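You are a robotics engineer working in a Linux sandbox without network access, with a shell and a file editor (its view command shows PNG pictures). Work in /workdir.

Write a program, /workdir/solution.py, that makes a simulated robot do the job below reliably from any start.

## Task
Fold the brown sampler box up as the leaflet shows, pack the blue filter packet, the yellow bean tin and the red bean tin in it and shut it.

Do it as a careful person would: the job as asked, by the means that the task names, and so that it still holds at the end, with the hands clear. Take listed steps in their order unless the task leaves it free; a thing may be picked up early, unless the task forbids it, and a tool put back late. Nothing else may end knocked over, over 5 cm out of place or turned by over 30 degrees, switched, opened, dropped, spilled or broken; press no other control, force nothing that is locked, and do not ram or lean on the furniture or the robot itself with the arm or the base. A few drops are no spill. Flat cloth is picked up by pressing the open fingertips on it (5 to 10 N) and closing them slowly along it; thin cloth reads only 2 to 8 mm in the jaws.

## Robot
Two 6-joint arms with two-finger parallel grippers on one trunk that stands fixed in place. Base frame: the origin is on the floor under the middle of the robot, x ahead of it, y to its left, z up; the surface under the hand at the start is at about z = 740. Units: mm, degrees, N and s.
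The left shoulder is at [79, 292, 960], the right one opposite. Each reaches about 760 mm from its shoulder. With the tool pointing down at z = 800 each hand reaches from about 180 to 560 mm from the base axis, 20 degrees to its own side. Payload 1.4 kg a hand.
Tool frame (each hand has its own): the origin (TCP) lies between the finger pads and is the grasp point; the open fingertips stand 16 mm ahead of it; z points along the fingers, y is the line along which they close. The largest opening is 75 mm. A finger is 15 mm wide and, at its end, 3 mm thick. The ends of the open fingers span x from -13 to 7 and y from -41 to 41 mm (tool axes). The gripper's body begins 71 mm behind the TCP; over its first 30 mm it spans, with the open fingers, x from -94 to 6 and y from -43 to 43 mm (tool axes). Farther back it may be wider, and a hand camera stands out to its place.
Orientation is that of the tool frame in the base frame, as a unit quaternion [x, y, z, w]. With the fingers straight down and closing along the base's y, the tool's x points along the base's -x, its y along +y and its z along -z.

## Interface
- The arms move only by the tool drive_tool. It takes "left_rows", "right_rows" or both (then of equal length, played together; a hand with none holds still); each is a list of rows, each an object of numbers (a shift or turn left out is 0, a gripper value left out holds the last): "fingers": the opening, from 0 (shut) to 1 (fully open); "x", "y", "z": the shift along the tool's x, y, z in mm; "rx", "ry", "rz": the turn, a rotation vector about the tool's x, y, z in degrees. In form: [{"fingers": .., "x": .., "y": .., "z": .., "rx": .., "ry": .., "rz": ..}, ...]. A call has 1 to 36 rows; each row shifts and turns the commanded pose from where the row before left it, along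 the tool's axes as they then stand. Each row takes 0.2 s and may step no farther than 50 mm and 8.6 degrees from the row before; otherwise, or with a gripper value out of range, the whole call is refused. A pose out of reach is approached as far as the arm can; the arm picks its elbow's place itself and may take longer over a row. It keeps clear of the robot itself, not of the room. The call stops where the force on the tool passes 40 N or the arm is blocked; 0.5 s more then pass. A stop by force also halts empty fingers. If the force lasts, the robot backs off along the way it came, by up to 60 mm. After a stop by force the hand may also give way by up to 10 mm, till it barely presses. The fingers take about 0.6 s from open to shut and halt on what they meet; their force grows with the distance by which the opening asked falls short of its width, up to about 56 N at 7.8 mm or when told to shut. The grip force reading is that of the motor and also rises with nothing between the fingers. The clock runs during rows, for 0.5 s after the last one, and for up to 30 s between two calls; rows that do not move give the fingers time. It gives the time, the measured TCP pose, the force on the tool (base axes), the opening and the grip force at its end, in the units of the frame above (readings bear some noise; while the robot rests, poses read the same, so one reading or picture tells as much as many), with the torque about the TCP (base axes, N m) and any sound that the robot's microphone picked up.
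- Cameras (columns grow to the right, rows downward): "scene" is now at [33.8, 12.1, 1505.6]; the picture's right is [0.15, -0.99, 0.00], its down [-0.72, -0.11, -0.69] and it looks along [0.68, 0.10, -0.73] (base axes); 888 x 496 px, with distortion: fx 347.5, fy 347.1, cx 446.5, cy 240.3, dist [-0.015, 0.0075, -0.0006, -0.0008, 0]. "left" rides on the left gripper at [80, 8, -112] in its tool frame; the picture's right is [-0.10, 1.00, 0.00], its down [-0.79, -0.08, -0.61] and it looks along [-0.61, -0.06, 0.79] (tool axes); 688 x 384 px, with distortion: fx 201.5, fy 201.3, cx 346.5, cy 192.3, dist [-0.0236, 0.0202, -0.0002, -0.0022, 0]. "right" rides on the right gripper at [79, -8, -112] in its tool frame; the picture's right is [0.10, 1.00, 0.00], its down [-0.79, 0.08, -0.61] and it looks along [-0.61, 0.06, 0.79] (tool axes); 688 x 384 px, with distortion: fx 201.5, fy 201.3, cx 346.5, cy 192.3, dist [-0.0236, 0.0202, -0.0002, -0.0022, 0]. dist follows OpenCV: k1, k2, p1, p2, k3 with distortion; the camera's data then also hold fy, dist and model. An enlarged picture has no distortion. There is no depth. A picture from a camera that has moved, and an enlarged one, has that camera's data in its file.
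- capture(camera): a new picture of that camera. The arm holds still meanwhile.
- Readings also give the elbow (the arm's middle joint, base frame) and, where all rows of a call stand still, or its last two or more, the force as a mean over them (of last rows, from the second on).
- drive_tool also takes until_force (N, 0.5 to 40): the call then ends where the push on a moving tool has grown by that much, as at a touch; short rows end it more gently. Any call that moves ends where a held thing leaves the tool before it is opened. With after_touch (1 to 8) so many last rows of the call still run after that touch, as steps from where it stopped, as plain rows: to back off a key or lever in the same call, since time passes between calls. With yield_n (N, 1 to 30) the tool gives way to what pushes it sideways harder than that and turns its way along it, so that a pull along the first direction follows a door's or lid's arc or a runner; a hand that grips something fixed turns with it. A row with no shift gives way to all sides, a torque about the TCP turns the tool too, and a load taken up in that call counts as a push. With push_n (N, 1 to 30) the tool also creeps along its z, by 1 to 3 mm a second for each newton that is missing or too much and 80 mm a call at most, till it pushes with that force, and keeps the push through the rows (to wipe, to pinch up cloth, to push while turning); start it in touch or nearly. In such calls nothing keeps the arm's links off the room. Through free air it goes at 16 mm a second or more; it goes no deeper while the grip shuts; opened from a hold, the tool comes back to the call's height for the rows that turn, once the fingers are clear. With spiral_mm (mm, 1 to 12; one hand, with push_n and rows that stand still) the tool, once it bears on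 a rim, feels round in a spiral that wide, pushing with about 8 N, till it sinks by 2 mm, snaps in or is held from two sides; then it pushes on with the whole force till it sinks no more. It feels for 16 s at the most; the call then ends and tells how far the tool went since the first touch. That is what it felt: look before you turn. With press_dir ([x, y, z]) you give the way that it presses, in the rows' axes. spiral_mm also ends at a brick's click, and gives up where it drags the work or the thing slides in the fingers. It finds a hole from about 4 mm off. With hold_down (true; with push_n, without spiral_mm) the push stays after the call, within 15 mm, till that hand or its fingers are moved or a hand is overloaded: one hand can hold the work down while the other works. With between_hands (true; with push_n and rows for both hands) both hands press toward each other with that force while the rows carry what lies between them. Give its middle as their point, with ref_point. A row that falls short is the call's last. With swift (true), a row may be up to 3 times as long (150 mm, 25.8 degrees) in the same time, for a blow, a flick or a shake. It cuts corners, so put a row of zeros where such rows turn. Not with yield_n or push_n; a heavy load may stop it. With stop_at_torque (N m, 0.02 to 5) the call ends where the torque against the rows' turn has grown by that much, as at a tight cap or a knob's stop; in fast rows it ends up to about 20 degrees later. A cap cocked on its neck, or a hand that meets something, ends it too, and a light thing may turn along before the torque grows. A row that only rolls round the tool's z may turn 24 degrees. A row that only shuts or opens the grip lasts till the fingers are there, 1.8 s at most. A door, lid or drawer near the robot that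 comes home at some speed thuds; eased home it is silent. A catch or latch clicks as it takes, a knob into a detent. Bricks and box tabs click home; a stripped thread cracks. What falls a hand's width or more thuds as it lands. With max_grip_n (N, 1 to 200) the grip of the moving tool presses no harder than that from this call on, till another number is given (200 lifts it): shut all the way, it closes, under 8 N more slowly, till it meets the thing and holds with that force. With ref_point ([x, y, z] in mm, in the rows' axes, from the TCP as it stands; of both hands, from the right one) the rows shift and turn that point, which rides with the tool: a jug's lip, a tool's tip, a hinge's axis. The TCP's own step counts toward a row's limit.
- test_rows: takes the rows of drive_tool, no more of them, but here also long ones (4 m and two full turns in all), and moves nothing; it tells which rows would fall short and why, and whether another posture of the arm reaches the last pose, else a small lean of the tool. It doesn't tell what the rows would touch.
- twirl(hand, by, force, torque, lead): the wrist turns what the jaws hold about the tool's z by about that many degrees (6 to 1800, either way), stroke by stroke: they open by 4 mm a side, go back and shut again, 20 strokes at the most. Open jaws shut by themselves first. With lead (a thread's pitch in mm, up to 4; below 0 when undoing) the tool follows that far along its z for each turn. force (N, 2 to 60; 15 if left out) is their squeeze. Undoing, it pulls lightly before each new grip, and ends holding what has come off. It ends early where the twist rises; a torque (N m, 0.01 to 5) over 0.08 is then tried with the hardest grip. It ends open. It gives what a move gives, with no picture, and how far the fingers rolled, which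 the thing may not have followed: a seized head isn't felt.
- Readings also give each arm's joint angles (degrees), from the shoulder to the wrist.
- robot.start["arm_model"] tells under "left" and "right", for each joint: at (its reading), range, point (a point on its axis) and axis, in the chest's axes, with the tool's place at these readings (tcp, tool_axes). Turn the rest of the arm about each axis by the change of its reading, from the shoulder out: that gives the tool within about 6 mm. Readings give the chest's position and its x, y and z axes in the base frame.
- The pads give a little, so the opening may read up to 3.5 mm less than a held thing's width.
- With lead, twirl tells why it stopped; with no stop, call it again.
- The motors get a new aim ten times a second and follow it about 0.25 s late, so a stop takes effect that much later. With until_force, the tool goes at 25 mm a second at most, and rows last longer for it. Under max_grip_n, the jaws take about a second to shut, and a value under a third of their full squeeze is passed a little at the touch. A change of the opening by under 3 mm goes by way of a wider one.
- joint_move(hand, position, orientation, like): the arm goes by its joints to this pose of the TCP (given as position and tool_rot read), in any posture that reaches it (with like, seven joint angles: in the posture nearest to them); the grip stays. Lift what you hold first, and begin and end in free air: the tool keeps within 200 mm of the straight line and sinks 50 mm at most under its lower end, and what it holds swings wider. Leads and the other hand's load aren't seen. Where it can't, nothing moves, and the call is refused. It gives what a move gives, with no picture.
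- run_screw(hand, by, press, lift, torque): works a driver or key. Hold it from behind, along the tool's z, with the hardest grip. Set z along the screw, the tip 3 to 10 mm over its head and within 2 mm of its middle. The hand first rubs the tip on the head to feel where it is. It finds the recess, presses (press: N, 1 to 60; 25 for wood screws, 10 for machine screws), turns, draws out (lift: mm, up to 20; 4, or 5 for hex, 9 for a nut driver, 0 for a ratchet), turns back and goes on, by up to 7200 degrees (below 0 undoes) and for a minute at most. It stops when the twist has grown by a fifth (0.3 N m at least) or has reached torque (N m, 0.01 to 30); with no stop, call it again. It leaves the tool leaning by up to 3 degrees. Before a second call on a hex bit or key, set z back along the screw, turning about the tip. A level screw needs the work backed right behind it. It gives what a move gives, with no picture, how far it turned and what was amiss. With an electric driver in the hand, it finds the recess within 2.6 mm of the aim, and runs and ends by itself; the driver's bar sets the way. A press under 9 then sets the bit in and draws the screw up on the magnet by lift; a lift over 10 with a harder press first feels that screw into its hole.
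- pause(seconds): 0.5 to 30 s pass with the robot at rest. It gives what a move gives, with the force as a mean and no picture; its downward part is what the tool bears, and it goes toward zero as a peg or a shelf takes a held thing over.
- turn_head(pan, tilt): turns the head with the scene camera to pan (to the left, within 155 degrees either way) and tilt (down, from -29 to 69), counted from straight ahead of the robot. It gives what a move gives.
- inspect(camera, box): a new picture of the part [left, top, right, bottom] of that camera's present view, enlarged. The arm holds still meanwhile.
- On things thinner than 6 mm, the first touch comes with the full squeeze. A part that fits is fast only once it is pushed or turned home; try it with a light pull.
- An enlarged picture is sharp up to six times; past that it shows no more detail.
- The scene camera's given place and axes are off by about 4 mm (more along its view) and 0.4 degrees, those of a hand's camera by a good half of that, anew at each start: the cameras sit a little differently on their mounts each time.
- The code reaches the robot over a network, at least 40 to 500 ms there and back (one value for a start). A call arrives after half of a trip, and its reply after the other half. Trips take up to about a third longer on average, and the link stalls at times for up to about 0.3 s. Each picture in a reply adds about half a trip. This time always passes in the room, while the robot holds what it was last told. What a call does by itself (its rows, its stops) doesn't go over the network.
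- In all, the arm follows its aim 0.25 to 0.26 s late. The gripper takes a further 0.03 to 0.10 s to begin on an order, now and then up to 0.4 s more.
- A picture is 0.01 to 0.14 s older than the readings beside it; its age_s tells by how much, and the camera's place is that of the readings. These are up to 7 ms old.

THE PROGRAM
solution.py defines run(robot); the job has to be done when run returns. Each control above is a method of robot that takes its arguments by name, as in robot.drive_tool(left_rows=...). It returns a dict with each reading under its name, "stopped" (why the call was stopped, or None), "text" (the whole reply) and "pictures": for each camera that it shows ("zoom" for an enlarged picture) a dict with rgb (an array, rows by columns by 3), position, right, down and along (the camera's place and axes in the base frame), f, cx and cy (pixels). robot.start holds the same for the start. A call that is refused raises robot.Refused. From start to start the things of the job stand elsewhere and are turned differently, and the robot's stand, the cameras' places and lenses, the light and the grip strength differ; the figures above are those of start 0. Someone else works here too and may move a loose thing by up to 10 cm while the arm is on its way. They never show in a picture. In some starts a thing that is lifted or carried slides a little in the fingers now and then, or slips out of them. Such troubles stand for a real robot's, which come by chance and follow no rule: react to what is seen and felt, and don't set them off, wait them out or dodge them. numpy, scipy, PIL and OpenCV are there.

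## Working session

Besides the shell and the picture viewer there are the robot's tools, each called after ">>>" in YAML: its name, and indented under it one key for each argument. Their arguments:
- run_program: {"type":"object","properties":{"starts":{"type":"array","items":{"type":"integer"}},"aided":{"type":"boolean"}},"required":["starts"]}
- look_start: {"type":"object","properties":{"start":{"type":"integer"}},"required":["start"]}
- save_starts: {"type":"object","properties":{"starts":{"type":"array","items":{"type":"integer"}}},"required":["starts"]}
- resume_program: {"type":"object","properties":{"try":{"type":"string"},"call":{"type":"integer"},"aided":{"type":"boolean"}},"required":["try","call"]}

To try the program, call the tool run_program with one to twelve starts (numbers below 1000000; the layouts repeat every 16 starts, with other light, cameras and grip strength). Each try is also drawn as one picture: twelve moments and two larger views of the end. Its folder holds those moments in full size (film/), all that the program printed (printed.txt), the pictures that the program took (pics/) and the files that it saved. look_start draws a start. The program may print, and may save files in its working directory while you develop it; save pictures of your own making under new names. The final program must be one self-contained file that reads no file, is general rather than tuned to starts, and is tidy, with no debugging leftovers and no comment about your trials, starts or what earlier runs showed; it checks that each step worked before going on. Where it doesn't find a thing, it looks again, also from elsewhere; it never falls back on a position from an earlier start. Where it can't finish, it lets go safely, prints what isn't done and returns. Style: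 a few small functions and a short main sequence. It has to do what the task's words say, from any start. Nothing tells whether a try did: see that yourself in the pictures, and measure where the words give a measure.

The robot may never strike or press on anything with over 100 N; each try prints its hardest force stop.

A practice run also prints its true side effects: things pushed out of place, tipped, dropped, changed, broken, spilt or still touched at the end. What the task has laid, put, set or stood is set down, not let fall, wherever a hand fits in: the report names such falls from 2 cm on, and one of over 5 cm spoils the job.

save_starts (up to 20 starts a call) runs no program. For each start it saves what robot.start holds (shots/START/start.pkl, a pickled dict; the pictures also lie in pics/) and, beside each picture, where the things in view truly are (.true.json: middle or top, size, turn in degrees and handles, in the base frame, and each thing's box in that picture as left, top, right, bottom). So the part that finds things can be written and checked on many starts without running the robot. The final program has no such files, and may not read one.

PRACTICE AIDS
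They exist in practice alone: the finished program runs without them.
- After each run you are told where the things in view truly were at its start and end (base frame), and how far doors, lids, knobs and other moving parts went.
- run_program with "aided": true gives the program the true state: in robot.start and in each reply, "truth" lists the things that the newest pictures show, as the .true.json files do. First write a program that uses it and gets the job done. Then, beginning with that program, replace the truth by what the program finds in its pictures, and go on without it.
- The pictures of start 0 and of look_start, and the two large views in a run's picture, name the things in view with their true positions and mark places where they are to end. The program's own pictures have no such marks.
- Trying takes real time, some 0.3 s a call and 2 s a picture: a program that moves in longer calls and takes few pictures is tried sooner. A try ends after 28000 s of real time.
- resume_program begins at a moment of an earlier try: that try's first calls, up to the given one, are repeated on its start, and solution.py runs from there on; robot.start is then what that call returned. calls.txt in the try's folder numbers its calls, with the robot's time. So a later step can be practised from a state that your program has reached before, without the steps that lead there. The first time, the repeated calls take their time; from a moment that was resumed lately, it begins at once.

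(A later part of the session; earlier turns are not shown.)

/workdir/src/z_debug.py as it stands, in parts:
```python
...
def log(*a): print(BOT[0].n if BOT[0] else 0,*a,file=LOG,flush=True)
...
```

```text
truly, at the start (base frame, mm): brown sampler box middle [377.0, -251.0, 741.0], turned 153.0 degrees; blue filter packet middle [502.0, 27.0, 749.0], turned 120.0 degrees; brown sampler box inside top [376.0, -253.0, 743.0], turned 153.0 degrees; yellow bean tin middle [403.0, 25.0, 750.0], turned 164.0 degrees; red bean tin middle [424.0, 192.0, 750.0], turned -166.0 degrees; brown sampler box front wall middle [430.0, -145.0, 741.0], turned to -0.0 degrees (shut 90.0, open 0.0); brown sampler box right side middle [276.0, -201.0, 741.0], turned to 0.0 degrees (shut 90.0, open 0.0); brown sampler box wall top middle [443.0, -119.0, 741.0], turned to -0.0 degrees (shut 90.0, open 0.0); brown sampler box right front ear middle [328.0, -96.0, 741.0], turned to -0.0 degrees (shut 90.0, open 0.0); brown sampler box left side middle [478.0, -302.0, 741.0], turned to -0.0 degrees (shut 90.0, open 0.0); brown sampler box inner wall middle [456.0, -92.0, 741.0], turned to -0.0 degrees (shut 90.0, open 0.0); brown sampler box left front ear middle [531.0, -197.0, 741.0], turned to -0.0 degrees (shut 90.0, open 0.0); brown sampler box back wall middle [324.0, -357.0, 741.0], turned to -0.0 degrees (shut 90.0, open 0.0); brown sampler box right back ear middle [223.0, -306.0, 741.0], turned to 0.0 degrees (shut 90.0, open 0.0); brown sampler box left back ear middle [425.0, -407.0, 741.0], turned to 0.0 degrees (shut 90.0, open 0.0); leaflet middle [674.0, -310.0, 873.0], turned -94.0 degrees
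truly, at the end (base frame, mm): brown sampler box middle [391.0, 36.0, 741.0], turned -178.0 degrees; blue filter packet middle [355.0, 65.0, 752.0], turned 92.0 degrees; brown sampler box inside top [391.0, 34.0, 743.0], turned -178.0 degrees; yellow bean tin middle [432.0, 67.0, 753.0], turned -165.0 degrees; red bean tin middle [392.0, -2.0, 753.0], turned -178.0 degrees; brown sampler box wall top middle [386.0, 167.0, 780.0], turned to 49.9 degrees (shut 90.0, open 0.0); brown sampler box lid flap middle [395.0, -91.0, 952.0], turned to 94.1 degrees (shut 90.0, open 0.0); brown sampler box right lid wing middle [313.0, -86.0, 871.0], turned to 90.2 degrees (shut 90.0, open 0.0); brown sampler box inner wall middle [387.0, 143.0, 795.0], turned to 63.6 degrees (shut 90.0, open 0.0); brown sampler box lid middle [395.0, -103.0, 865.0], turned to 38.4 degrees (shut 90.0, open 0.0); brown sampler box right front ear middle [330.0, 124.0, 769.0], turned to 85.7 degrees (shut 90.0, open 0.0); brown sampler box front wall middle [387.0, 148.0, 759.0], turned to 41.5 degrees (shut 90.0, open 0.0)
truly, parts that move: brown sampler box front wall turns from 90 (shut) to 0 (open) degrees: -0 at the start, -0.2 to 90.7 on the way, 41.5 at the end; brown sampler box right side turns from 90 (shut) to 0 (open) degrees: 0 at the start, 0 to 147.3 on the way, 88.4 at the end; brown sampler box wall top turns from 90 (shut) to 0 (open) degrees: -0 at the start, -0.1 to 97.2 on the way, 49.9 at the end; brown sampler box right front ear turns from 90 (shut) to 0 (open) degrees: -0 at the start, -29.9 to 143.9 on the way, 85.7 at the end; brown sampler box left side turns from 90 (shut) to 0 (open) degrees: -0 at the start, -0 to 152.2 on the way, 90.7 at the end; brown sampler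 box inner wall turns from 90 (shut) to 0 (open) degrees: -0 at the start, -0.1 to 109.4 on the way, 63.6 at the end; brown sampler box left front ear turns from 90 (shut) to 0 (open) degrees: -0 at the start, -49.6 to 144.2 on the way, 87.4 at the end; brown sampler box back wall turns from 90 (shut) to 0 (open) degrees: -0 at the start, -2.2 to 39.8 on the way, 39.5 at the end
Not done: shutting the lid

start 4: the program ran to its end; ended at 476 s after 313 calls; force stops 6, the hardest at 47 N; side effects: none; picture: runs/052_start4/film.png
truly, at the start (base frame, mm): brown sampler box middle [453.0, -129.0, 741.0], turned -171.0 degrees; blue filter packet middle [604.0, 277.0, 749.0], turned 0.0 degrees; brown sampler box inside top [453.0, -131.0, 743.0], turned -171.0 degrees; yellow bean tin middle [498.0, 206.0, 750.0], turned 37.0 degrees; red bean tin middle [607.0, 127.0, 750.0], turned -106.0 degrees; brown sampler box right front ear middle [322.0, -31.0, 741.0], turned to -0.0 degrees (shut 90.0, open 0.0); brown sampler box right side middle [341.0, -147.0, 741.0], turned to 0.0 degrees (shut 90.0, open 0.0); brown sampler box front wall middle [434.0, -12.0, 741.0], turned to -0.0 degrees (shut 90.0, open 0.0); brown sampler box inner wall middle [424.0, 46.0, 741.0], turned to -0.0 degrees (shut 90.0, open 0.0); brown sampler box wall top middle [429.0, 17.0, 741.0], turned to -0.0 degrees (shut 90.0, open 0.0); brown sampler box right back ear middle [360.0, -263.0, 741.0], turned to 0.0 degrees (shut 90.0, open 0.0); brown sampler box back wall middle [472.0, -246.0, 741.0], turned to -0.0 degrees (shut 90.0, open 0.0); brown sampler box left front ear middle [545.0, 5.0, 741.0], turned to -0.0 degrees (shut 90.0, open 0.0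); brown sampler box left side middle [564.0, -111.0, 741.0], turned to 0.0 degrees (shut 90.0, open 0.0); brown sampler box left back ear middle [583.0, -227.0, 741.0], turned to 0.0 degrees (shut 90.0, open 0.0); brown sampler box right lid wing middle [389.0, -377.0, 741.0], turned to 0.0 degrees (shut 90.0, open 0.0)
truly, at the end (base frame, mm): brown sampler box middle [418.0, -82.0, 742.0], turned 177.0 degrees; blue filter packet middle [434.0, 276.0, 749.0], turned 0.0 degrees; brown sampler box inside top [418.0, -84.0, 743.0], turned 177.0 degrees; yellow bean tin middle [342.0, 275.0, 750.0], turned 36.0 degrees; red bean tin middle [525.0, 278.0, 750.0], turned -106.0 degrees; brown sampler box lid flap middle [398.0, -422.0, 742.0], turned to 0.0 degrees (shut 90.0, open 0.0); brown sampler box right lid wing middle [302.0, -311.0, 742.0], turned to 0.1 degrees (shut 90.0, open 0.0); brown sampler box lid middle [405.0, -313.0, 741.0], turned to 0.0 degrees (shut 90.0, open 0.0); brown sampler box right back ear middle [317.0, -194.0, 768.0], turned to -11.1 degrees (shut 90.0, open 0.0); brown sampler box left lid wing middle [507.0, -323.0, 742.0], turned to 0.5 degrees (shut 90.0, open 0.0); brown sampler box back wall middle [411.0, -201.0, 741.0], turned to -0.0 degrees (shut 90.0, open 0.0); brown sampler box left back ear middle [505.0, -205.0, 768.0], turned to -12.9 degrees (shut 90.0, open 0.0)
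truly, parts that move: brown sampler box right front ear turns from 90 (shut) to 0 (open) degrees: -0 at the start, -25.5 to -0 on the way, -11.1 at the end; brown sampler box right side turns from 90 (shut) to 0 (open) degrees: 0 at the start, 0 to 145.4 on the way, 85.7 at the end; brown sampler box front wall turns from 90 (shut) to 0 (open) degrees: -0 at the start, -0.2 to 0.9 on the way, -0 at the end; brown sampler box inner wall turns from 90 (shut) to 0 (open) degrees: -0 at the start, -0.9 to 0.9 on the way, -0.9 at the end; brown sampler box wall top turns from 90 (shut) to 0 (open) degrees: -0 at the start, -0 to 2.1 on the way, 1.3 at the end; brown sampler box right back ear turns from 90 (shut) to 0 (open) degrees: 0 at the start, -25.5 to 0.1 on the way, -11.1 at the end; brown sampler box back wall turns from 90 (shut) to 0 (open) degrees: -0 at the start, -1 to 0.7 on the way, -0 at the end; brown sampler box left front ear turns from 90 (shut) to 0 (open) degrees: -0 at the start, -28.1 to 0.5 on the way, -12.9 at the end
Not done: lifting the inner wall

start 6: the program ran to its end; ended at 1003 s after 578 calls; force stops 4, the hardest at 47 N; side effects: none; picture: runs/052_start6/film.png
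truly, at the start (base frame, mm): brown sampler box middle [429.0, -128.0, 741.0], turned 177.0 degrees; blue filter packet middle [647.0, -15.0, 749.0], turned -3.0 degrees; brown sampler box inside top [429.0, -130.0, 743.0], turned 177.0 degrees; yellow bean tin middle [262.0, 92.0, 750.0], turned 103.0 degrees; red bean tin middle [657.0, 79.0, 750.0], turned -140.0 degrees; brown sampler box right side middle [316.0, -122.0, 741.0], turned to 0.0 degrees (shut 90.0, open 0.0); brown sampler box right back ear middle [310.0, -239.0, 741.0], turned to 0.0 degrees (shut 90.0, open 0.0); brown sampler box back wall middle [423.0, -246.0, 741.0], turned to -0.0 degrees (shut 90.0, open 0.0); brown sampler box right front ear middle [323.0, -5.0, 741.0], turned to -0.0 degrees (shut 90.0, open 0.0); brown sampler box front wall middle [436.0, -10.0, 741.0], turned to -0.0 degrees (shut 90.0, open 0.0); brown sampler box left side middle [542.0, -135.0, 741.0], turned to 0.0 degrees (shut 90.0, open 0.0); brown sampler box left back ear middle [535.0, -252.0, 741.0], turned to 0.0 degrees (shut 90.0, open 0.0); brown sampler box right lid wing middle [313.0, -357.0, 741.0], turned to 0.0 degrees (shut 90.0, open 0.0); brown sampler box inner wall middle [439.0, 49.0, 741.0], turned to -0.0 degrees (shut 90.0, open 0.0); brown sampler box wall top middle [438.0, 20.0, 741.0], turned to -0.0 degrees (shut 90.0, open 0.0); brown sampler box lid middle [416.0, -359.0, 741.0], turned to 0.0 degrees (shut 90.0, open 0.0)
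truly, at the end (base frame, mm): brown sampler box middle [411.0, 29.0, 741.0], turned -175.0 degrees; blue filter packet middle [370.0, 56.0, 752.0], turned 94.0 degrees; brown sampler box inside top [411.0, 27.0, 743.0], turned -175.0 degrees; yellow bean tin middle [452.0, 60.0, 753.0], turned 19.0 degrees; red bean tin middle [410.0, -9.0, 753.0], turned -162.0 degrees; brown sampler box lid flap middle [430.0, -194.0, 929.0], turned to 77.2 degrees (shut 90.0, open 0.0); brown sampler box right lid wing middle [340.0, -149.0, 858.0], turned to 80.1 degrees (shut 90.0, open 0.0); brown sampler box lid middle [427.0, -156.0, 843.0], turned to 15.7 degrees (shut 90.0, open 0.0); leaflet middle [654.0, -407.0, 873.0], turned -95.0 degrees; brown sampler box wall top middle [404.0, 117.0, 795.0], turned to 82.0 degrees (shut 90.0, open 0.0)
truly, parts that move: brown sampler box right side turns from 90 (shut) to 0 (open) degrees: 0 at the start, 0 to 147.4 on the way, 88.8 at the end; brown sampler box right back ear turns from 90 (shut) to 0 (open) degrees: 0 at the start, -30.4 to 142.7 on the way, 84.5 at the end; brown sampler box back wall turns from 90 (shut) to 0 (open) degrees: -0 at the start, -2.1 to 90.7 on the way, 37.4 at the end; brown sampler box right front ear turns from 90 (shut) to 0 (open) degrees: -0 at the start, -30.5 to 142.6 on the way, 89.6 at the end; brown sampler box front wall turns from 90 (shut) to 0 (open) degrees: -0 at the start, -0.3 to 91 on the way, 89.5 at the end; brown sampler box left side turns from 90 (shut) to 0 (open) degrees: 0 at the start, 0 to 151.2 on the way, 88.9 at the end; brown sampler box left back ear turns from 90 (shut) to 0 (open) degrees: 0 at the start, -45.8 to 157.5 on the way, 93.9 at the end; brown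 sampler box right lid wing turns from 90 (shut) to 0 (open) degrees: 0 at the start, 0 to 159 on the way, 80.1 at the end
Not done: shutting the lid

start 8: the program ran to its end; ended at 626 s after 394 calls; force stops 0; side effects: none; picture: runs/052_start8/film.png
truly, at the start (base frame, mm): brown sampler box middle [452.0, -92.0, 741.0], turned 142.0 degrees; blue filter packet middle [680.0, 117.0, 749.0], turned 70.0 degrees; brown sampler box inside top [451.0, -94.0, 743.0], turned 142.0 degrees; yellow bean tin middle [563.0, 219.0, 750.0], turned -133.0 degrees; red bean tin middle [432.0, 173.0, 750.0], turned 125.0 degrees; brown sampler box right back ear middle [291.0, -117.0, 741.0], turned to 0.0 degrees (shut 90.0, open 0.0); brown sampler box right side middle [362.0, -23.0, 741.0], turned to 0.0 degrees (shut 90.0, open 0.0); brown sampler box back wall middle [380.0, -186.0, 741.0], turned to -0.0 degrees (shut 90.0, open 0.0); brown sampler box right lid wing middle [227.0, -216.0, 741.0], turned to 0.0 degrees (shut 90.0, open 0.0); brown sampler box right front ear middle [434.0, 70.0, 741.0], turned to -0.0 degrees (shut 90.0, open 0.0); brown sampler box lid middle [311.0, -276.0, 741.0], turned to -0.0 degrees (shut 90.0, open 0.0); brown sampler box front wall middle [524.0, 1.0, 741.0], turned to -0.0 degrees (shut 90.0, open 0.0); brown sampler box left back ear middle [470.0, -255.0, 741.0], turned to 0.0 degrees (shut 90.0, open 0.0); brown sampler box left side middle [542.0, -162.0, 741.0], turned to -0.0 degrees (shut 90.0, open 0.0); brown sampler box wall top middle [542.0, 25.0, 741.0], turned to -0.0 degrees (shut 90.0, open 0.0); brown sampler box left lid wing middle [390.0, -341.0, 741.0], turned to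 0.0 degrees (shut 90.0, open 0.0)
truly, at the end (base frame, mm): brown sampler box middle [422.0, -136.0, 742.0], turned 179.0 degrees; blue filter packet middle [534.0, 275.0, 749.0], turned 70.0 degrees; brown sampler box inside top [422.0, -137.0, 744.0], turned 179.0 degrees; yellow bean tin middle [445.0, 274.0, 750.0], turned -138.0 degrees; red bean tin middle [352.0, 275.0, 750.0], turned 126.0 degrees; brown sampler box right lid wing middle [315.0, -369.0, 742.0], turned to 0.0 degrees (shut 90.0, open 0.0); brown sampler box lid flap middle [416.0, -475.0, 742.0], turned to 0.0 degrees (shut 90.0, open 0.0); brown sampler box lid middle [418.0, -367.0, 742.0], turned to 0.1 degrees (shut 90.0, open 0.0); brown sampler box right back ear middle [310.0, -251.0, 756.0], turned to -4.3 degrees (shut 90.0, open 0.0); brown sampler box back wall middle [420.0, -254.0, 742.0], turned to -0.6 degrees (shut 90.0, open 0.0); brown sampler box left lid wing middle [520.0, -372.0, 742.0], turned to 0.6 degrees (shut 90.0, open 0.0); brown sampler box right side middle [314.0, -134.0, 758.0], turned to 35.8 degrees (shut 90.0, open 0.0); brown sampler box left back ear middle [529.0, -255.0, 756.0], turned to -4.3 degrees (shut 90.0, open 0.0)
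truly, parts that move: brown sampler box right back ear turns from 90 (shut) to 0 (open) degrees: 0 at the start, -20.1 to 0.2 on the way, -4.3 at the end; brown sampler box right side turns from 90 (shut) to 0 (open) degrees: 0 at the start, 0 to 143.4 on the way, 35.8 at the end; brown sampler box back wall turns from 90 (shut) to 0 (open) degrees: -0 at the start, -0.6 to 0.5 on the way, -0.6 at the end; brown sampler box right lid wing turns from 90 (shut) to 0 (open) degrees: 0 at the start, 0 to 0 on the way, 0 at the end; brown sampler box right front ear turns from 90 (shut) to 0 (open) degrees: -0 at the start, -20.1 to 153.7 on the way, 90.5 at the end; brown sampler box lid turns from 90 (shut) to 0 (open) degrees: -0 at the start, -0.5 to 0.2 on the way, 0.1 at the end; brown sampler box front wall turns from 90 (shut) to 0 (open) degrees: -0 at the start, -0.9 to 139.3 on the way, 74.4 at the end; brown sampler box left back ear turns from 90 (shut) to 0 (open) degrees: 0 at the start, -28 to 0.5 on the way, -4.3 at the end
Not done: locking the front wall

start 9: the program ran to its end; ended at 1043 s after 615 calls; force stops 3, the hardest at 40 N; side effects: none; picture: runs/052_start9/film.png
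truly, at the start (base frame, mm): brown sampler box middle [370.0, -31.0, 741.0], turned 152.0 degrees; blue filter packet middle [227.0, 332.0, 749.0], turned -118.0 degrees; brown sampler box inside top [369.0, -33.0, 743.0], turned 152.0 degrees; yellow bean tin middle [529.0, 209.0, 750.0], turned -116.0 degrees; red bean tin middle [225.0, 161.0, 750.0], turned 45.0 degrees; brown sampler box right side middle [270.0, 23.0, 741.0], turned to 0.0 degrees (shut 90.0, open 0.0); brown sampler box right back ear middle [215.0, -81.0, 741.0], turned to 0.0 degrees (shut 90.0, open 0.0); brown sampler box right front ear middle [326.0, 126.0, 741.0], turned to -0.0 degrees (shut 90.0, open 0.0); brown sampler box back wall middle [314.0, -135.0, 741.0], turned to -0.0 degrees (shut 90.0, open 0.0); brown sampler box front wall middle [426.0, 73.0, 741.0], turned to -0.0 degrees (shut 90.0, open 0.0); brown sampler box wall top middle [440.0, 99.0, 741.0], turned to -0.0 degrees (shut 90.0, open 0.0); brown sampler box right lid wing middle [168.0, -189.0, 741.0], turned to 0.0 degrees (shut 90.0, open 0.0); brown sampler box left side middle [470.0, -85.0, 741.0], turned to 0.0 degrees (shut 90.0, open 0.0); brown sampler box inner wall middle [454.0, 125.0, 741.0], turned to -0.0 degrees (shut 90.0, open 0.0); brown sampler box lid middle [260.0, -235.0, 741.0], turned to 0.0 degrees (shut 90.0, open 0.0); brown sampler box left back ear middle [414.0, -188.0, 741.0], turned to 0.0 degrees (shut 90.0, open 0.0)
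truly, at the end (base frame, mm): brown sampler box middle [388.0, 31.0, 742.0], turned -177.0 degrees; blue filter packet middle [355.0, 62.0, 752.0], turned -87.0 degrees; brown sampler box inside top [388.0, 30.0, 743.0], turned -177.0 degrees; yellow bean tin middle [427.0, 64.0, 753.0], turned -133.0 degrees; red bean tin middle [390.0, -10.0, 753.0], turned 18.0 degrees; brown sampler box lid flap middle [400.0, -167.0, 940.0], turned to 71.7 degrees (shut 90.0, open 0.0); brown sampler box right lid wing middle [315.0, -132.0, 860.0], turned to 89.5 degrees (shut 90.0, open 0.0); brown sampler box lid middle [398.0, -144.0, 848.0], turned to 30.1 degrees (shut 90.0, open 0.0); brown sampler box wall top middle [383.0, 120.0, 794.0], turned to 94.9 degrees (shut 90.0, open 0.0)
truly, parts that move: brown sampler box right side turns from 90 (shut) to 0 (open) degrees: 0 at the start, 0 to 145.8 on the way, 90.1 at the end; brown sampler box right back ear turns from 90 (shut) to 0 (open) degrees: 0 at the start, -26.7 to 143.9 on the way, 85.7 at the end; brown sampler box right front ear turns from 90 (shut) to 0 (open) degrees: -0 at the start, -26.7 to 144.8 on the way, 89.6 at the end; brown sampler box back wall turns from 90 (shut) to 0 (open) degrees: -0 at the start, -0.9 to 90.5 on the way, 33 at the end; brown sampler box front wall turns from 90 (shut) to 0 (open) degrees: -0 at the start, -0.4 to 90.7 on the way, 89.5 at the end; brown sampler box wall top turns from 90 (shut) to 0 (open) degrees: -0 at the start, -0 to 96.9 on the way, 94.9 at the end; brown sampler box right lid wing turns from 90 (shut) to 0 (open) degrees: 0 at the start, 0 to 166.3 on the way, 89.5 at the end; brown sampler box left side turns from 90 (shut) to 0 (open) degrees: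 0 at the start, 0 to 147.6 on the way, 91.1 at the end
Not done: shutting the lid

start 10: the program ran to its end; ended at 663 s after 407 calls; force stops 0; side effects: none; picture: runs/052_start10/film.png
truly, at the start (base frame, mm): brown sampler box middle [314.0, -264.0, 741.0], turned 156.0 degrees; blue filter packet middle [545.0, 106.0, 749.0], turned -144.0 degrees; brown sampler box inside top [313.0, -265.0, 743.0], turned 156.0 degrees; yellow bean tin middle [235.0, 114.0, 750.0], turned 67.0 degrees; red bean tin middle [478.0, -42.0, 750.0], turned 164.0 degrees; brown sampler box front wall middle [362.0, -156.0, 741.0], turned to -0.0 degrees (shut 90.0, open 0.0); brown sampler box right side middle [210.0, -217.0, 741.0], turned to 0.0 degrees (shut 90.0, open 0.0); brown sampler box inner wall middle [386.0, -101.0, 741.0], turned to -0.0 degrees (shut 90.0, open 0.0); brown sampler box wall top middle [374.0, -128.0, 741.0], turned to -0.0 degrees (shut 90.0, open 0.0); brown sampler box left side middle [417.0, -310.0, 741.0], turned to -0.0 degrees (shut 90.0, open 0.0); brown sampler box right front ear middle [259.0, -110.0, 741.0], turned to -0.0 degrees (shut 90.0, open 0.0); brown sampler box back wall middle [265.0, -371.0, 741.0], turned to -0.0 degrees (shut 90.0, open 0.0); brown sampler box left front ear middle [465.0, -203.0, 741.0], turned to -0.0 degrees (shut 90.0, open 0.0); brown sampler box right back ear middle [162.0, -325.0, 741.0], turned to 0.0 degrees (shut 90.0, open 0.0); brown sampler box left back ear middle [369.0, -417.0, 741.0], turned to 0.0 degrees (shut 90.0, open 0.0); brown sampler box lid middle [219.0, -475.0, 741.0], turned to 0.0 degrees (shut 90.0, open 0.0)
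truly, at the end (base frame, mm): brown sampler box middle [381.0, -116.0, 741.0], turned 178.0 degrees; blue filter packet middle [412.0, 252.0, 749.0], turned -144.0 degrees; brown sampler box inside top [380.0, -118.0, 743.0], turned 178.0 degrees; yellow bean tin middle [322.0, 249.0, 750.0], turned 67.0 degrees; red bean tin middle [503.0, 252.0, 750.0], turned 165.0 degrees; brown sampler box lid flap middle [368.0, -455.0, 742.0], turned to 0.0 degrees (shut 90.0, open 0.0); brown sampler box right lid wing middle [269.0, -347.0, 742.0], turned to 0.4 degrees (shut 90.0, open 0.0); brown sampler box lid middle [372.0, -347.0, 741.0], turned to -0.0 degrees (shut 90.0, open 0.0); brown sampler box right back ear middle [284.0, -230.0, 768.0], turned to -7.5 degrees (shut 90.0, open 0.0); brown sampler box left lid wing middle [474.0, -354.0, 742.0], turned to 0.2 degrees (shut 90.0, open 0.0); brown sampler box back wall middle [376.0, -234.0, 741.0], turned to 0.0 degrees (shut 90.0, open 0.0); leaflet middle [597.0, -519.0, 873.0], turned -102.0 degrees; brown sampler box left back ear middle [470.0, -236.0, 768.0], turned to -12.8 degrees (shut 90.0, open 0.0); brown sampler box right side middle [292.0, -113.0, 768.0], turned to 85.5 degrees (shut 90.0, open 0.0)
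truly, parts that move: brown sampler box front wall turns from 90 (shut) to 0 (open) degrees: -0 at the start, -0.5 to 91.2 on the way, 51.5 at the end; brown sampler box right side turns from 90 (shut) to 0 (open) degrees: 0 at the start, 0 to 143.4 on the way, 85.5 at the end; brown sampler box inner wall turns from 90 (shut) to 0 (open) degrees: -0 at the start, -0.1 to 122 on the way, 71.7 at the end; brown sampler box wall top turns from 90 (shut) to 0 (open) degrees: -0 at the start, -0 to 61.2 on the way, 33.2 at the end; brown sampler box left side turns from 90 (shut) to 0 (open) degrees: -0 at the start, -0 to 146.9 on the way, 87.7 at the end; brown sampler box right front ear turns from 90 (shut) to 0 (open) degrees: -0 at the start, -20 to 142.1 on the way, 84.6 at the end; brown sampler box back wall turns from 90 (shut) to 0 (open) degrees: -0 at the start, -0.2 to 0.5 on the way, 0 at the end; brown sampler box left front ear turns from 90 (shut) to 0 (open) degrees: -0 at the start, -27.9 to 143.3 on the way, 85.5 at the end
Not done: locking the front wall

start 11: the program ran to its end; ended at 1372 s after 679 calls; force stops 1, the hardest at 40 N; side effects: none; picture: runs/052_start11/film.png
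truly, at the start (base frame, mm): brown sampler box middle [508.0, 17.0, 741.0], turned 168.0 degrees; blue filter packet middle [741.0, 184.0, 749.0], turned 130.0 degrees; brown sampler box inside top [508.0, 16.0, 743.0], turned 168.0 degrees; yellow bean tin middle [483.0, 330.0, 750.0], turned -110.0 degrees; red bean tin middle [691.0, 287.0, 750.0], turned -110.0 degrees; brown sampler box right back ear middle [373.0, -75.0, 741.0], turned to 0.0 degrees (shut 90.0, open 0.0); brown sampler box right front ear middle [421.0, 156.0, 741.0], turned to -0.0 degrees (shut 90.0, open 0.0); brown sampler box right side middle [397.0, 41.0, 741.0], turned to 0.0 degrees (shut 90.0, open 0.0); brown sampler box right lid wing middle [359.0, -191.0, 741.0], turned to 0.0 degrees (shut 90.0, open 0.0); brown sampler box back wall middle [484.0, -98.0, 741.0], turned to -0.0 degrees (shut 90.0, open 0.0); brown sampler box inner wall middle [544.0, 191.0, 741.0], turned to -0.0 degrees (shut 90.0, open 0.0); brown sampler box wall top middle [538.0, 162.0, 741.0], turned to -0.0 degrees (shut 90.0, open 0.0); brown sampler box front wall middle [532.0, 133.0, 741.0], turned to -0.0 degrees (shut 90.0, open 0.0); brown sampler box lid middle [461.0, -209.0, 741.0], turned to 0.0 degrees (shut 90.0, open 0.0); brown sampler box lid flap middle [438.0, -315.0, 741.0], turned to 0.0 degrees (shut 90.0, open 0.0); brown sampler box left back ear middle [594.0, -121.0, 741.0], turned to 0.0 degrees (shut 90.0, open 0.0)
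truly, at the end (base frame, mm): brown sampler box middle [424.0, 43.0, 741.0], turned -179.0 degrees; brown sampler box wall top middle [424.0, 132.0, 795.0], turned to 80.6 degrees (shut 90.0, open 0.0)
truly, parts that move: brown sampler box right back ear turns from 90 (shut) to 0 (open) degrees: 0 at the start, -29.4 to 142.9 on the way, 86 at the end; brown sampler box right front ear turns from 90 (shut) to 0 (open) degrees: -0 at the start, -29.5 to 145.7 on the way, 89.6 at the end; brown sampler box right side turns from 90 (shut) to 0 (open) degrees: 0 at the start, 0 to 147.2 on the way, 89.7 at the end; brown sampler box right lid wing turns from 90 (shut) to 0 (open) degrees: 0 at the start, 0 to 166.4 on the way, 89.9 at the end; brown sampler box back wall turns from 90 (shut) to 0 (open) degrees: -0 at the start, -0.3 to 90.5 on the way, 87.8 at the end; brown sampler box inner wall turns from 90 (shut) to 0 (open) degrees: -0 at the start, -0.9 to 110.4 on the way, 98.5 at the end; brown sampler box wall top turns from 90 (shut) to 0 (open) degrees: -0 at the start, -0.1 to 96.8 on the way, 80.6 at the end; brown sampler box front wall turns from 90 (shut) to 0 (open) degrees: -0 at the start, -0.2 to 91.1 on the way, 89.5 at the end

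start 12: the program ran to its end; ended at 1045 s after 573 calls; force stops 0; side effects: none; picture: runs/052_start12/film.png
truly, at the start (base frame, mm): brown sampler box middle [425.0, -200.0, 741.0], turned -176.0 degrees; blue filter packet middle [542.0, 58.0, 749.0], turned -2.0 degrees; brown sampler box inside top [426.0, -201.0, 743.0], turned -176.0 degrees; yellow bean tin middle [374.0, 129.0, 750.0], turned 44.0 degrees; red bean tin middle [466.0, 146.0, 750.0], turned 13.0 degrees; brown sampler box right side middle [313.0, -207.0, 741.0], turned to -0.0 degrees (shut 90.0, open 0.0); brown sampler box right front ear middle [305.0, -90.0, 741.0], turned to -0.0 degrees (shut 90.0, open 0.0); brown sampler box inner wall middle [414.0, -22.0, 741.0], turned to -0.0 degrees (shut 90.0, open 0.0); brown sampler box wall top middle [416.0, -52.0, 741.0], turned to -0.0 degrees (shut 90.0, open 0.0); brown sampler box front wall middle [418.0, -82.0, 741.0], turned to -0.0 degrees (shut 90.0, open 0.0); brown sampler box right back ear middle [320.0, -324.0, 741.0], turned to 0.0 degrees (shut 90.0, open 0.0); brown sampler box back wall middle [433.0, -318.0, 741.0], turned to -0.0 degrees (shut 90.0, open 0.0); brown sampler box left side middle [538.0, -192.0, 741.0], turned to 0.0 degrees (shut 90.0, open 0.0); brown sampler box left front ear middle [531.0, -75.0, 741.0], turned to -0.0 degrees (shut 90.0, open 0.0); brown sampler box right lid wing middle [338.0, -441.0, 741.0], turned to 0.0 degrees (shut 90.0, open 0.0); brown sampler box left back ear middle [546.0, -310.0, 741.0], turned to 0.0 degrees (shut 90.0, open 0.0)
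truly, at the end (base frame, mm): brown sampler box middle [432.0, -34.0, 741.0], turned -173.0 degrees; blue filter packet middle [395.0, -2.0, 752.0], turned 97.0 degrees; brown sampler box inside top [432.0, -36.0, 743.0], turned -173.0 degrees; yellow bean tin middle [469.0, 7.0, 753.0], turned 96.0 degrees; red bean tin middle [436.0, -66.0, 753.0], turned -127.0 degrees; brown sampler box right back ear middle [386.0, -130.0, 768.0], turned to 89.1 degrees (shut 90.0, open 0.0)
truly, parts that move: brown sampler box right side turns from 90 (shut) to 0 (open) degrees: -0 at the start, -0 to 146 on the way, 89.3 at the end; brown sampler box right front ear turns from 90 (shut) to 0 (open) degrees: -0 at the start, -27.2 to 142.4 on the way, 89.6 at the end; brown sampler box inner wall turns from 90 (shut) to 0 (open) degrees: -0 at the start, -0 to 108.3 on the way, 98.5 at the end; brown sampler box wall top turns from 90 (shut) to 0 (open) degrees: -0 at the start, -0 to 97.3 on the way, 80.7 at the end; brown sampler box front wall turns from 90 (shut) to 0 (open) degrees: -0 at the start, -0.2 to 90.9 on the way, 89.5 at the end; brown sampler box right back ear turns from 90 (shut) to 0 (open) degrees: 0 at the start, -27.2 to 143.7 on the way, 89.1 at the end; brown sampler box back wall turns from 90 (shut) to 0 (open) degrees: -0 at the start, -2.1 to 39.5 on the way, 39.5 at the end; brown sampler box left side turns from 90 (shut) to 0 (open) degrees: 0 at the start, 0 to 150 on the way, 91.1 at the end
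Not done: shutting the lid

start 14: the program ran to its end; ended at 972 s after 600 calls; force stops 2, the hardest at 43 N; side effects: none; picture: runs/052_start14/film.png
truly, at the start (base frame, mm): brown sampler box middle [427.0, -142.0, 741.0], turned -171.0 degrees; blue filter packet middle [635.0, 81.0, 749.0], turned 16.0 degrees; brown sampler box inside top [428.0, -144.0, 743.0], turned -171.0 degrees; yellow bean tin middle [466.0, 166.0, 750.0], turned -119.0 degrees; red bean tin middle [603.0, 188.0, 750.0], turned -15.0 degrees; brown sampler box right side middle [316.0, -160.0, 741.0], turned to 0.0 degrees (shut 90.0, open 0.0); brown sampler box right front ear middle [297.0, -44.0, 741.0], turned to -0.0 degrees (shut 90.0, open 0.0); brown sampler box right back ear middle [334.0, -276.0, 741.0], turned to 0.0 degrees (shut 90.0, open 0.0); brown sampler box inner wall middle [399.0, 34.0, 741.0], turned to -0.0 degrees (shut 90.0, open 0.0); brown sampler box front wall middle [409.0, -25.0, 741.0], turned to -0.0 degrees (shut 90.0, open 0.0); brown sampler box back wall middle [446.0, -259.0, 741.0], turned to -0.0 degrees (shut 90.0, open 0.0); brown sampler box wall top middle [404.0, 4.0, 741.0], turned to -0.0 degrees (shut 90.0, open 0.0); brown sampler box left side middle [539.0, -124.0, 741.0], turned to 0.0 degrees (shut 90.0, open 0.0); brown sampler box right lid wing middle [363.0, -390.0, 741.0], turned to 0.0 degrees (shut 90.0, open 0.0); brown sampler box left front ear middle [520.0, -8.0, 741.0], turned to -0.0 degrees (shut 90.0, open 0.0); brown sampler box left back ear middle [557.0, -240.0, 741.0], turned to 0.0 degrees (shut 90.0, open 0.0)
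truly, at the end (base frame, mm): brown sampler box middle [397.0, 25.0, 741.0], turned -178.0 degrees; blue filter packet middle [363.0, 54.0, 752.0], turned 90.0 degrees; brown sampler box inside top [397.0, 24.0, 743.0], turned -178.0 degrees; yellow bean tin middle [440.0, 56.0, 753.0], turned -59.0 degrees; red bean tin middle [398.0, -14.0, 753.0], turned -43.0 degrees; brown sampler box right lid wing middle [318.0, -84.0, 870.0], turned to 90.6 degrees (shut 90.0, open 0.0); brown sampler box lid flap middle [400.0, -82.0, 961.0], turned to 70.1 degrees (shut 90.0, open 0.0); brown sampler box lid middle [401.0, -103.0, 867.0], turned to 43.2 degrees (shut 90.0, open 0.0); brown sampler box wall top middle [394.0, 114.0, 794.0], turned to 92.9 degrees (shut 90.0, open 0.0)
truly, parts that move: brown sampler box right side turns from 90 (shut) to 0 (open) degrees: 0 at the start, 0 to 145.2 on the way, 89.5 at the end; brown sampler box right front ear turns from 90 (shut) to 0 (open) degrees: -0 at the start, -25 to 143.5 on the way, 89.6 at the end; brown sampler box right back ear turns from 90 (shut) to 0 (open) degrees: 0 at the start, -25 to 142.9 on the way, 86.5 at the end; brown sampler box inner wall turns from 90 (shut) to 0 (open) degrees: -0 at the start, -0.1 to 107.7 on the way, 86.3 at the end; brown sampler box front wall turns from 90 (shut) to 0 (open) degrees: -0 at the start, -0.2 to 91.1 on the way, 89.5 at the end; brown sampler box back wall turns from 90 (shut) to 0 (open) degrees: -0 at the start, -1.9 to 90.5 on the way, 84 at the end; brown sampler box wall top turns from 90 (shut) to 0 (open) degrees: -0 at the start, -0 to 95.4 on the way, 92.9 at the end; brown sampler box left side turns from 90 (shut) to 0 (open) degrees: 0 at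 the start, 0 to 147.1 on the way, 91.1 at the end
Not done: shutting the lid
```

View /workdir/runs/052_start11/film.png

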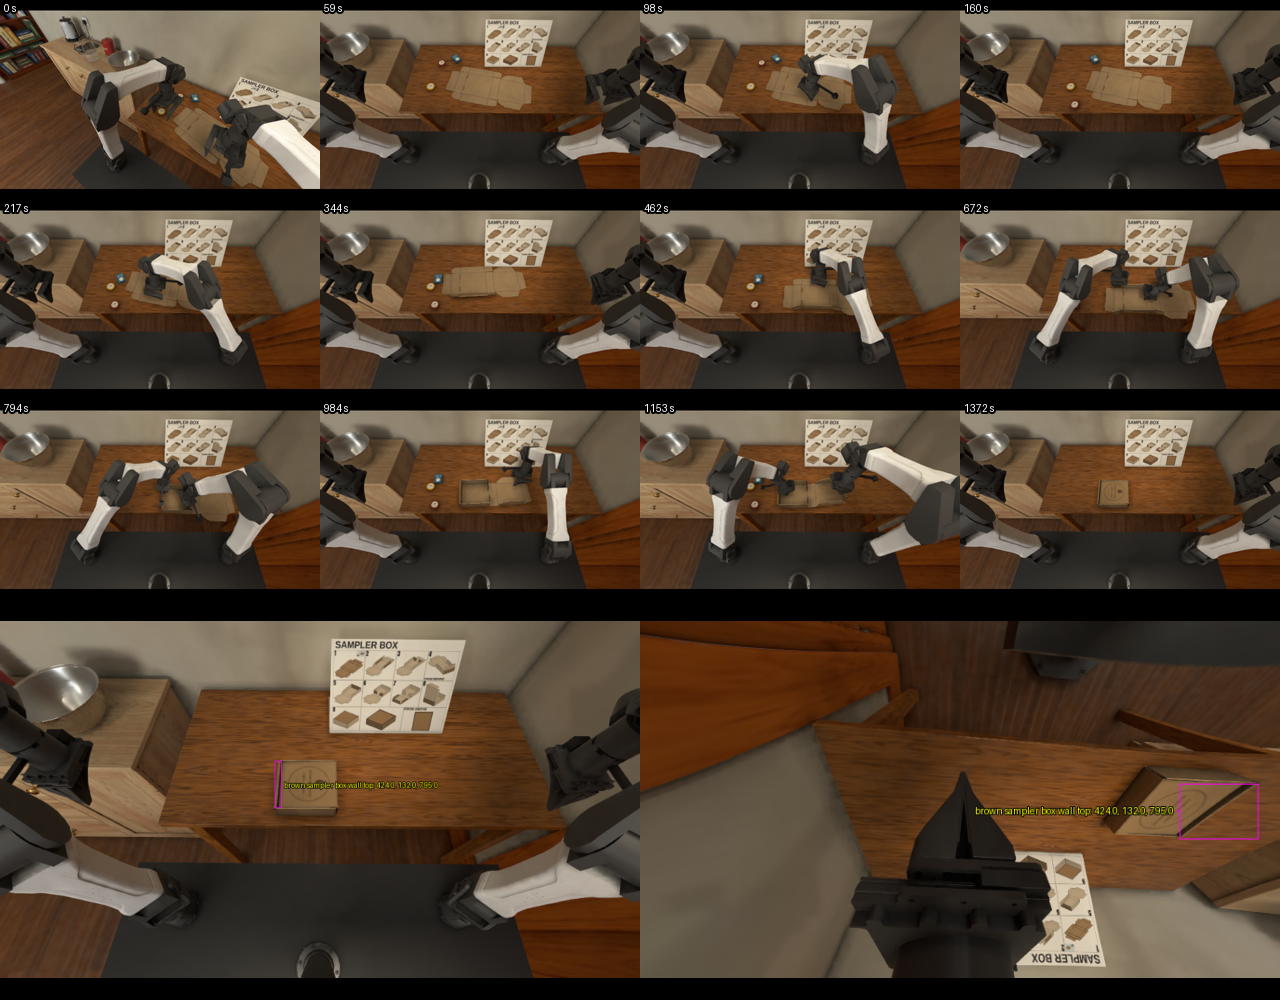

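```bash
cd /workdir; f() { awk '/STEP shutting/{f=1} f' runs/052_start$1/log.txt | grep -v -e '\.hold:9' -e '\.travel' -e '\.let_go' -e GOODS -e back_off | awk '/\.hold:10/{l=$0;next} {if(l){print l;l=""} print}' | sed 's/nw=.*fbe=[0-9]* //; s/ F=90//' | cut -c1-170; }; for s in 11 0; do echo == $s; f $s; done
```

```text
== 11
637 STEP shutting the lid 0 t 1275 real 2028 cpu 36
646    .hold:10 l tip [ 0.5 83.5 54.9] e [ 0.5 -0.2  0. ] 0.2 F [ 1  0 10] w 0.0 g 45.1
648   SEE r nwi=90 fwi=95 T=80 I=99 B=40 flap=81 | [423.7  44.4] 1 moved [-0.1 -0.  -0.1]
649    .push_lid:6 r tip [  -0.7 -296.3  116. ] e [-0.7 -1.6  1.6] 0.3 F [-1  1  1] w 0.0 g 45.8
650    .push_lid:7 r tip [ -2.7 -25.9 178.4] e [-2.7 -1.8 -1.1] 0.6 F [-6 -4 -1] w 0.0 g 45.4
652   SEE l nwi=90 fwi=95 T=80 I=99 B=90 L=27 flap=81 | [423.8  44.4] 1 moved [0.1 0.  0.1]
653    .shut_lid:6 r tip [  0.3  30.3 128.4] e [0.3 0.4 0.1] 3.3 F [2 0 1] w 0.0 g 45.6
655   SEE l nwi=90 fwi=95 T=81 I=99 B=90 L=58 flap=93 | [423.8  44.4] 1 moved [-0.  0.  0.]
658    .shut_lid:12 r tip [  2.2  41.5 104.4] e [ 2.2  0.5 -1.2] 2.6 F [6 4 0] w 0.0 g 45.3
659    .shut_lid:13 l tip [-0.8 79.8 86.8] e [-0.8 -0.4 -0.1] 0.3 F [2 0 1] w 0.0 g 45.0
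661   SEE l nwi=90 fwi=95 T=81 I=99 B=88 L=72 flap=90 | [424.8  46.2] 1 moved [ 1.   1.8 -0.5]
662    .shut_lid:15 l tip [-0.  74.9 74. ] e [-0.  -2.6  3.2] 0.5 F [2 1 0] w 0.0 g 45.0
662    .shut_lid:15 r tip [-0.7 44.8 83. ] e [-0.7 -2.7 -0.8] 1.5 F [ 0 -1  2] w 0.0 g 45.4
664   SEE l nwi=90 fwi=95 T=81 I=98 B=87 L=82 flap=92 | [424.8  44. ] 1 moved [-0.  -2.2 -0. ]
665    .shut_lid:18 l tip [  0.7 149.1 118.9] e [-0.1 -0.6 -1.9] 0.3 F [ 1 -2 -2] w 0.0 g 45.3
667   SEE l nwi=90 fwi=95 T=81 I=98 B=87 L=82 flap=92 | [424.8  44. ] 1 moved [0. 0. 0.]
668    .shut_lid:22 r tip [ 0.  45.4 51. ] e [ 0.  -5.1 -4.9] 0.9 F [5 3 6] w 0.0 g 45.9
670   SEE l nwi=90 fwi=95 T=81 I=98 B=88 L=94 flap=86 | [424.6  43.4] 0 moved [-0.2 -0.6 -0.3]
672    .shut_lid:25 r tip [  1.   49.4 125.6] e [ 1.  -1.1 -0.3] 4.9 F [6 4 0] w 0.0 g 45.3
674   SEE r nwi=90 fwi=95 T=81 I=98 B=88 L=94 flap=85 | [424.4  43.4] 0 moved [-0.2  0.   0. ]
677   SEE l nwi=90 fwi=95 T=81 I=98 B=88 L=94 flap=85 | [424.4  43.4] 0 moved [ 0.  0. -0.]
== 0
618 STEP shutting the lid 0 t 1109 real 1954 cpu 34
626    .hold:10 l tip [ 0.8 83.2 57.4] e [ 0.8 -0.5  0.2] 0.6 F [3 0 9] w 0.0 g 43.2
628    .push_lid:6 r tip [   0.8 -295.6  115.2] e [ 0.8 -0.4  1.3] 0.5 F [-2  1  1] w 0.0 g 43.0
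629    .push_lid:7 r tip [ -1.5 -24.4 179. ] e [-1.5 -0.3 -0.6] 0.3 F [-5 -4 -2] w 0.0 g 43.3
631   SEE l nwi=90 fwi=93 T=84 I=96 B=90 L=27 flap=100 | [425.7  32.8] 3 moved [-0.1  0.  -0. ]
632    .shut_lid:6 r tip [ -0.6  30.  127.7] e [-0.6  0.1 -0.7] 0.3 F [-6 -5  0] w 0.0 g 43.2
634   SEE l nwi=90 fwi=93 T=84 I=96 B=90 L=56 flap=100 | [425.6  32.8] 3 moved [-0.1  0.  -0. ]
636    .shut_lid:20 r tip [-0.6 48.3 82.1] e [-0.6  0.4  0.8] 0.7 F [1 0 2] w 0.0 g 43.7
638   SEE l nwi=90 fwi=93 T=84 I=96 B=90 L=76 flap=100 | [425.6  32.8] 3 moved [ 0. -0. -0.]
639    .shut_lid:22 r tip [ 0.3 44.8 47.9] e [ 0.3 -5.7 -8. ] 1.5 F [1 2 1] w 0.0 g 42.6
641   SEE l nwi=90 fwi=93 T=84 I=96 B=90 L=91 flap=99 | [425.8  32.2] 3 moved [ 0.2 -0.6  0. ]
643    .shut_lid:25 r tip [  0.5  50.3 123.9] e [ 0.5 -0.2 -2. ] 2.1 F [7 4 0] w 0.0 g 43.6
645   SEE r nwi=90 fwi=93 T=84 I=95 B=85 L=69 flap=99 | [425.6  32.2] 3 moved [-0.2  0.  -0. ]
648   SEE l nwi=90 fwi=93 T=84 I=95 B=85 L=69 flap=99 | [425.6  32.2] 3 moved [ 0.  0. -0.]
648 GIVEUP shutting the lid
```

```bash
cd /workdir; cat > lidlog <<'E'
#!/bin/bash
awk -v p="$2" '$0~p{f=1} f' $1/log.txt | grep -v -e '\.hold:9' -e '\.travel' -e '\.let_go' -e GOODS -e back_off | awk '/\.hold:10/{l=$0;next} {if(l){print l;l=""} print}' | sed 's/nw=.*fbe=[0-9-]* //; s/ F=90//; s/ g [0-9.]*$//; s/  */ /g' | cut -c1-150
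E
chmod +x lidlog; for s in 6 9 14; do echo == $s; ./lidlog runs/052_start$s "STEP shutting"; done
```

```text
== 6
555 STEP shutting the lid 0 t 970 real 1744 cpu 34
564 .hold:10 l tip [ 0.5 84.1 53.5] e [ 0.5 0.5 -0.5] 0.3 F [ 0 -1 8] w 0.0
566 SEE r nwi=81 fwi=81 T=82 I=97 B=39 flap=77 | [392.7 35.6] 1 moved [-0.1 0. -0.1]
567 .push_lid:6 r tip [ 0.4 -295.7 113.7] e [0.4 0.2 0.6] 0.3 F [-1 1 1] w 0.0
568 .push_lid:7 r tip [ -2. -24.9 178.9] e [-2. -0.8 -0.6] 0.3 F [-5 -5 -1] w 0.0
570 SEE l nwi=81 fwi=81 T=82 I=97 B=90 L=27 flap=77 | [392.8 35.6] 1 moved [ 0.1 -0. 0.1]
571 TEXT ['stopped in row 12 (right hand): the force on the tool passed its limit at 42 N (the readings are from after the stop); the commanded pose i
571 .shut_lid:6 r tip [ -4.6 -1.1 158.4] e [0. 0. 0.] 0.0 F [ 2 -4 11] w 0.0
571 TROUBLE stopped in row 12 (right hand): the force on the tool passed its limit at 42 N (the readings are from after the stop); the commanded pose 
578 SEE r nwi=80 fwi=81 T=82 I=97 B=37 L=16 flap=77 | [392.8 35.6] 1 moved [0. 0. 0.]
578 GIVEUP shutting the lid
== 9
574 STEP shutting the lid 0 t 960 real 1687 cpu 32
581 .hold:10 l tip [ 0.6 84.1 57.1] e [0.6 0.4 0.2] 0.3 F [ 2 1 10] w 0.0
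583 .push_lid:6 r tip [ -0.2 -295.9 115.1] e [-0.2 -0.7 1.2] 0.3 F [0 1 1] w 0.2
584 .push_lid:7 r tip [ -1.7 -24.9 179.6] e [-1.7 -0.8 -0. ] 0.4 F [-6 -3 -1] w 0.2
586 SEE l nwi=90 fwi=93 T=81 I=98 B=90 L=27 flap=77 | [388.6 29.6] 4 moved [ 0. -0. 0.]
587 .shut_lid:6 r tip [ -1.8 29.8 128.7] e [-1.8 -0.1 0.4] 0.5 F [-5 -4 0] w 0.2
589 SEE l nwi=90 fwi=93 T=81 I=98 B=90 L=56 flap=86 | [388.6 29.6] 4 moved [ 0. -0. 0.]
592 .shut_lid:12 r tip [ -0.6 41.4 106.5] e [-0.6 0.4 0.9] 0.2 F [ 0 -1 2] w 0.2
593 .shut_lid:13 l tip [-1.3 79.9 88.8] e [-1.3 -0.2 2. ] 0.5 F [-3 2 0] w 0.0
595 SEE l nwi=90 fwi=93 T=81 I=98 B=90 L=67 flap=89 | [388.6 29.4] 4 moved [-0. -0.2 0. ]
596 .shut_lid:15 l tip [-1.6 77.7 73.3] e [-1.6 0.2 2.5] 0.3 F [0 4 2] w 0.0
596 .shut_lid:15 r tip [-0.3 45. 89.6] e [-0.3 -2.5 5.9] 0.3 F [-3 -4 9] w 0.2
598 SEE l nwi=90 fwi=93 T=81 I=98 B=89 L=76 flap=92 | [388.6 29.2] 3 moved [-0. -0.2 -0.2]
599 .shut_lid:18 l tip [ 3. 148. 118.4] e [-0.9 0.5 -2.4] 0.4 F [ 3 0 -2] w 0.0
601 SEE l nwi=90 fwi=93 T=81 I=98 B=89 L=76 flap=92 | [388.6 29.2] 3 moved [0. 0. 0.]
602 .shut_lid:22 r tip [ 0.2 46.4 85.9] e [ 0.2 -4.1 30. ] 1.5 F [ 1 -10 36] w 0.2
604 SEE l nwi=90 fwi=93 F=89 T=95 I=84 B=90 L=75 flap=94 | [388.6 29.4] 4 moved [0. 0.2 0.2]
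606 .shut_lid:25 r tip [ -1. 49.2 123.9] e [-1. -1.3 -2. ] 0.5 F [-4 -3 -1] w 0.2
608 SEE r nwi=90 fwi=93 T=95 I=84 B=87 L=65 flap=77 | [388. 31.6] 3 moved [-0.5 2.2 -0.2]
611 SEE l nwi=90 fwi=93 T=95 I=84 B=87 L=65 flap=77 | [388. 31.6] 3 moved [ 0. 0. -0.]
611 GIVEUP shutting the lid
== 14
564 STEP shutting the lid 0 t 928 real 1646 cpu 34
572 .hold:10 l tip [ 0.8 84.4 55.8] e [ 0.8 0.8 -0.1] 0.3 F [ 1 0 10] w 0.0
574 .push_lid:6 r tip [ -0.8 -295.4 116.5] e [-0.8 -0.5 2.3] 0.5 F [-1 -1 1] w 0.0
575 .push_lid:7 r tip [ -1. -22.3 180.9] e [-1. 1.8 1.3] 0.3 F [-5 -3 -1] w 0.0
577 SEE l nwi=91 fwi=91 T=80 I=99 B=90 L=28 flap=78 | [397.6 24.6] 2 moved [0. 0. 0.]
578 .shut_lid:6 r tip [ -0.1 30.5 129.3] e [-0.1 0.6 1. ] 0.3 F [1 1 1] w 0.0
580 SEE l nwi=91 fwi=91 T=80 I=99 B=90 L=58 flap=88 | [397.6 24.6] 2 moved [0. 0. 0.]
583 .shut_lid:12 r tip [ 0.2 41. 106. ] e [ 0.2 -0. 0.3] 0.4 F [-2 -2 0] w 0.0
584 .shut_lid:13 l tip [-2. 80.3 86.8] e [-2. 0.2 -0. ] 0.5 F [-4 2 0] w 0.0
586 SEE l nwi=91 fwi=91 T=80 I=99 B=90 L=68 flap=89 | [397.6 24.6] 2 moved [0. 0. 0.]
587 .shut_lid:15 l tip [-1.3 77.3 74.7] e [-1.3 -0.2 3.9] 0.4 F [1 2 4] w 0.0
587 .shut_lid:15 r tip [ 0.7 42.2 90.7] e [ 0.7 -5.3 7. ] 0.6 F [-1 -7 11] w 0.0
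589 SEE l nwi=91 fwi=91 T=80 I=99 B=86 L=78 flap=89 | [397.6 24.2] 1 moved [-0. -0.4 -0.2]
590 .shut_lid:18 l tip [ 1.2 149. 118.4] e [-0.3 1.2 -2.4] 0.6 F [ 0 0 -2] w 0.0
592 SEE l nwi=91 fwi=91 T=80 I=99 B=87 L=77 flap=90 | [397.6 24.4] 2 moved [0. 0.2 0.2]
593 TEXT ['stopped in row 6 (right hand): the force on the tool passed its limit at 43 N (the readings are from after the stop); the commanded pose is
593 .shut_lid:22 r tip [-1.6 48. 87.4] e [0. 0. 0.] 0.0 F [-1 -2 8] w 0.0
593 TROUBLE stopped in row 6 (right hand): the force on the tool passed its limit at 43 N (the readings are from after the stop); the commanded pose i
600 SEE r nwi=91 fwi=91 T=93 I=99 B=47 L=43 flap=70 | [397.6 24.4] 2 moved [0. 0. 0.]
600 GIVEUP shutting the lid
```

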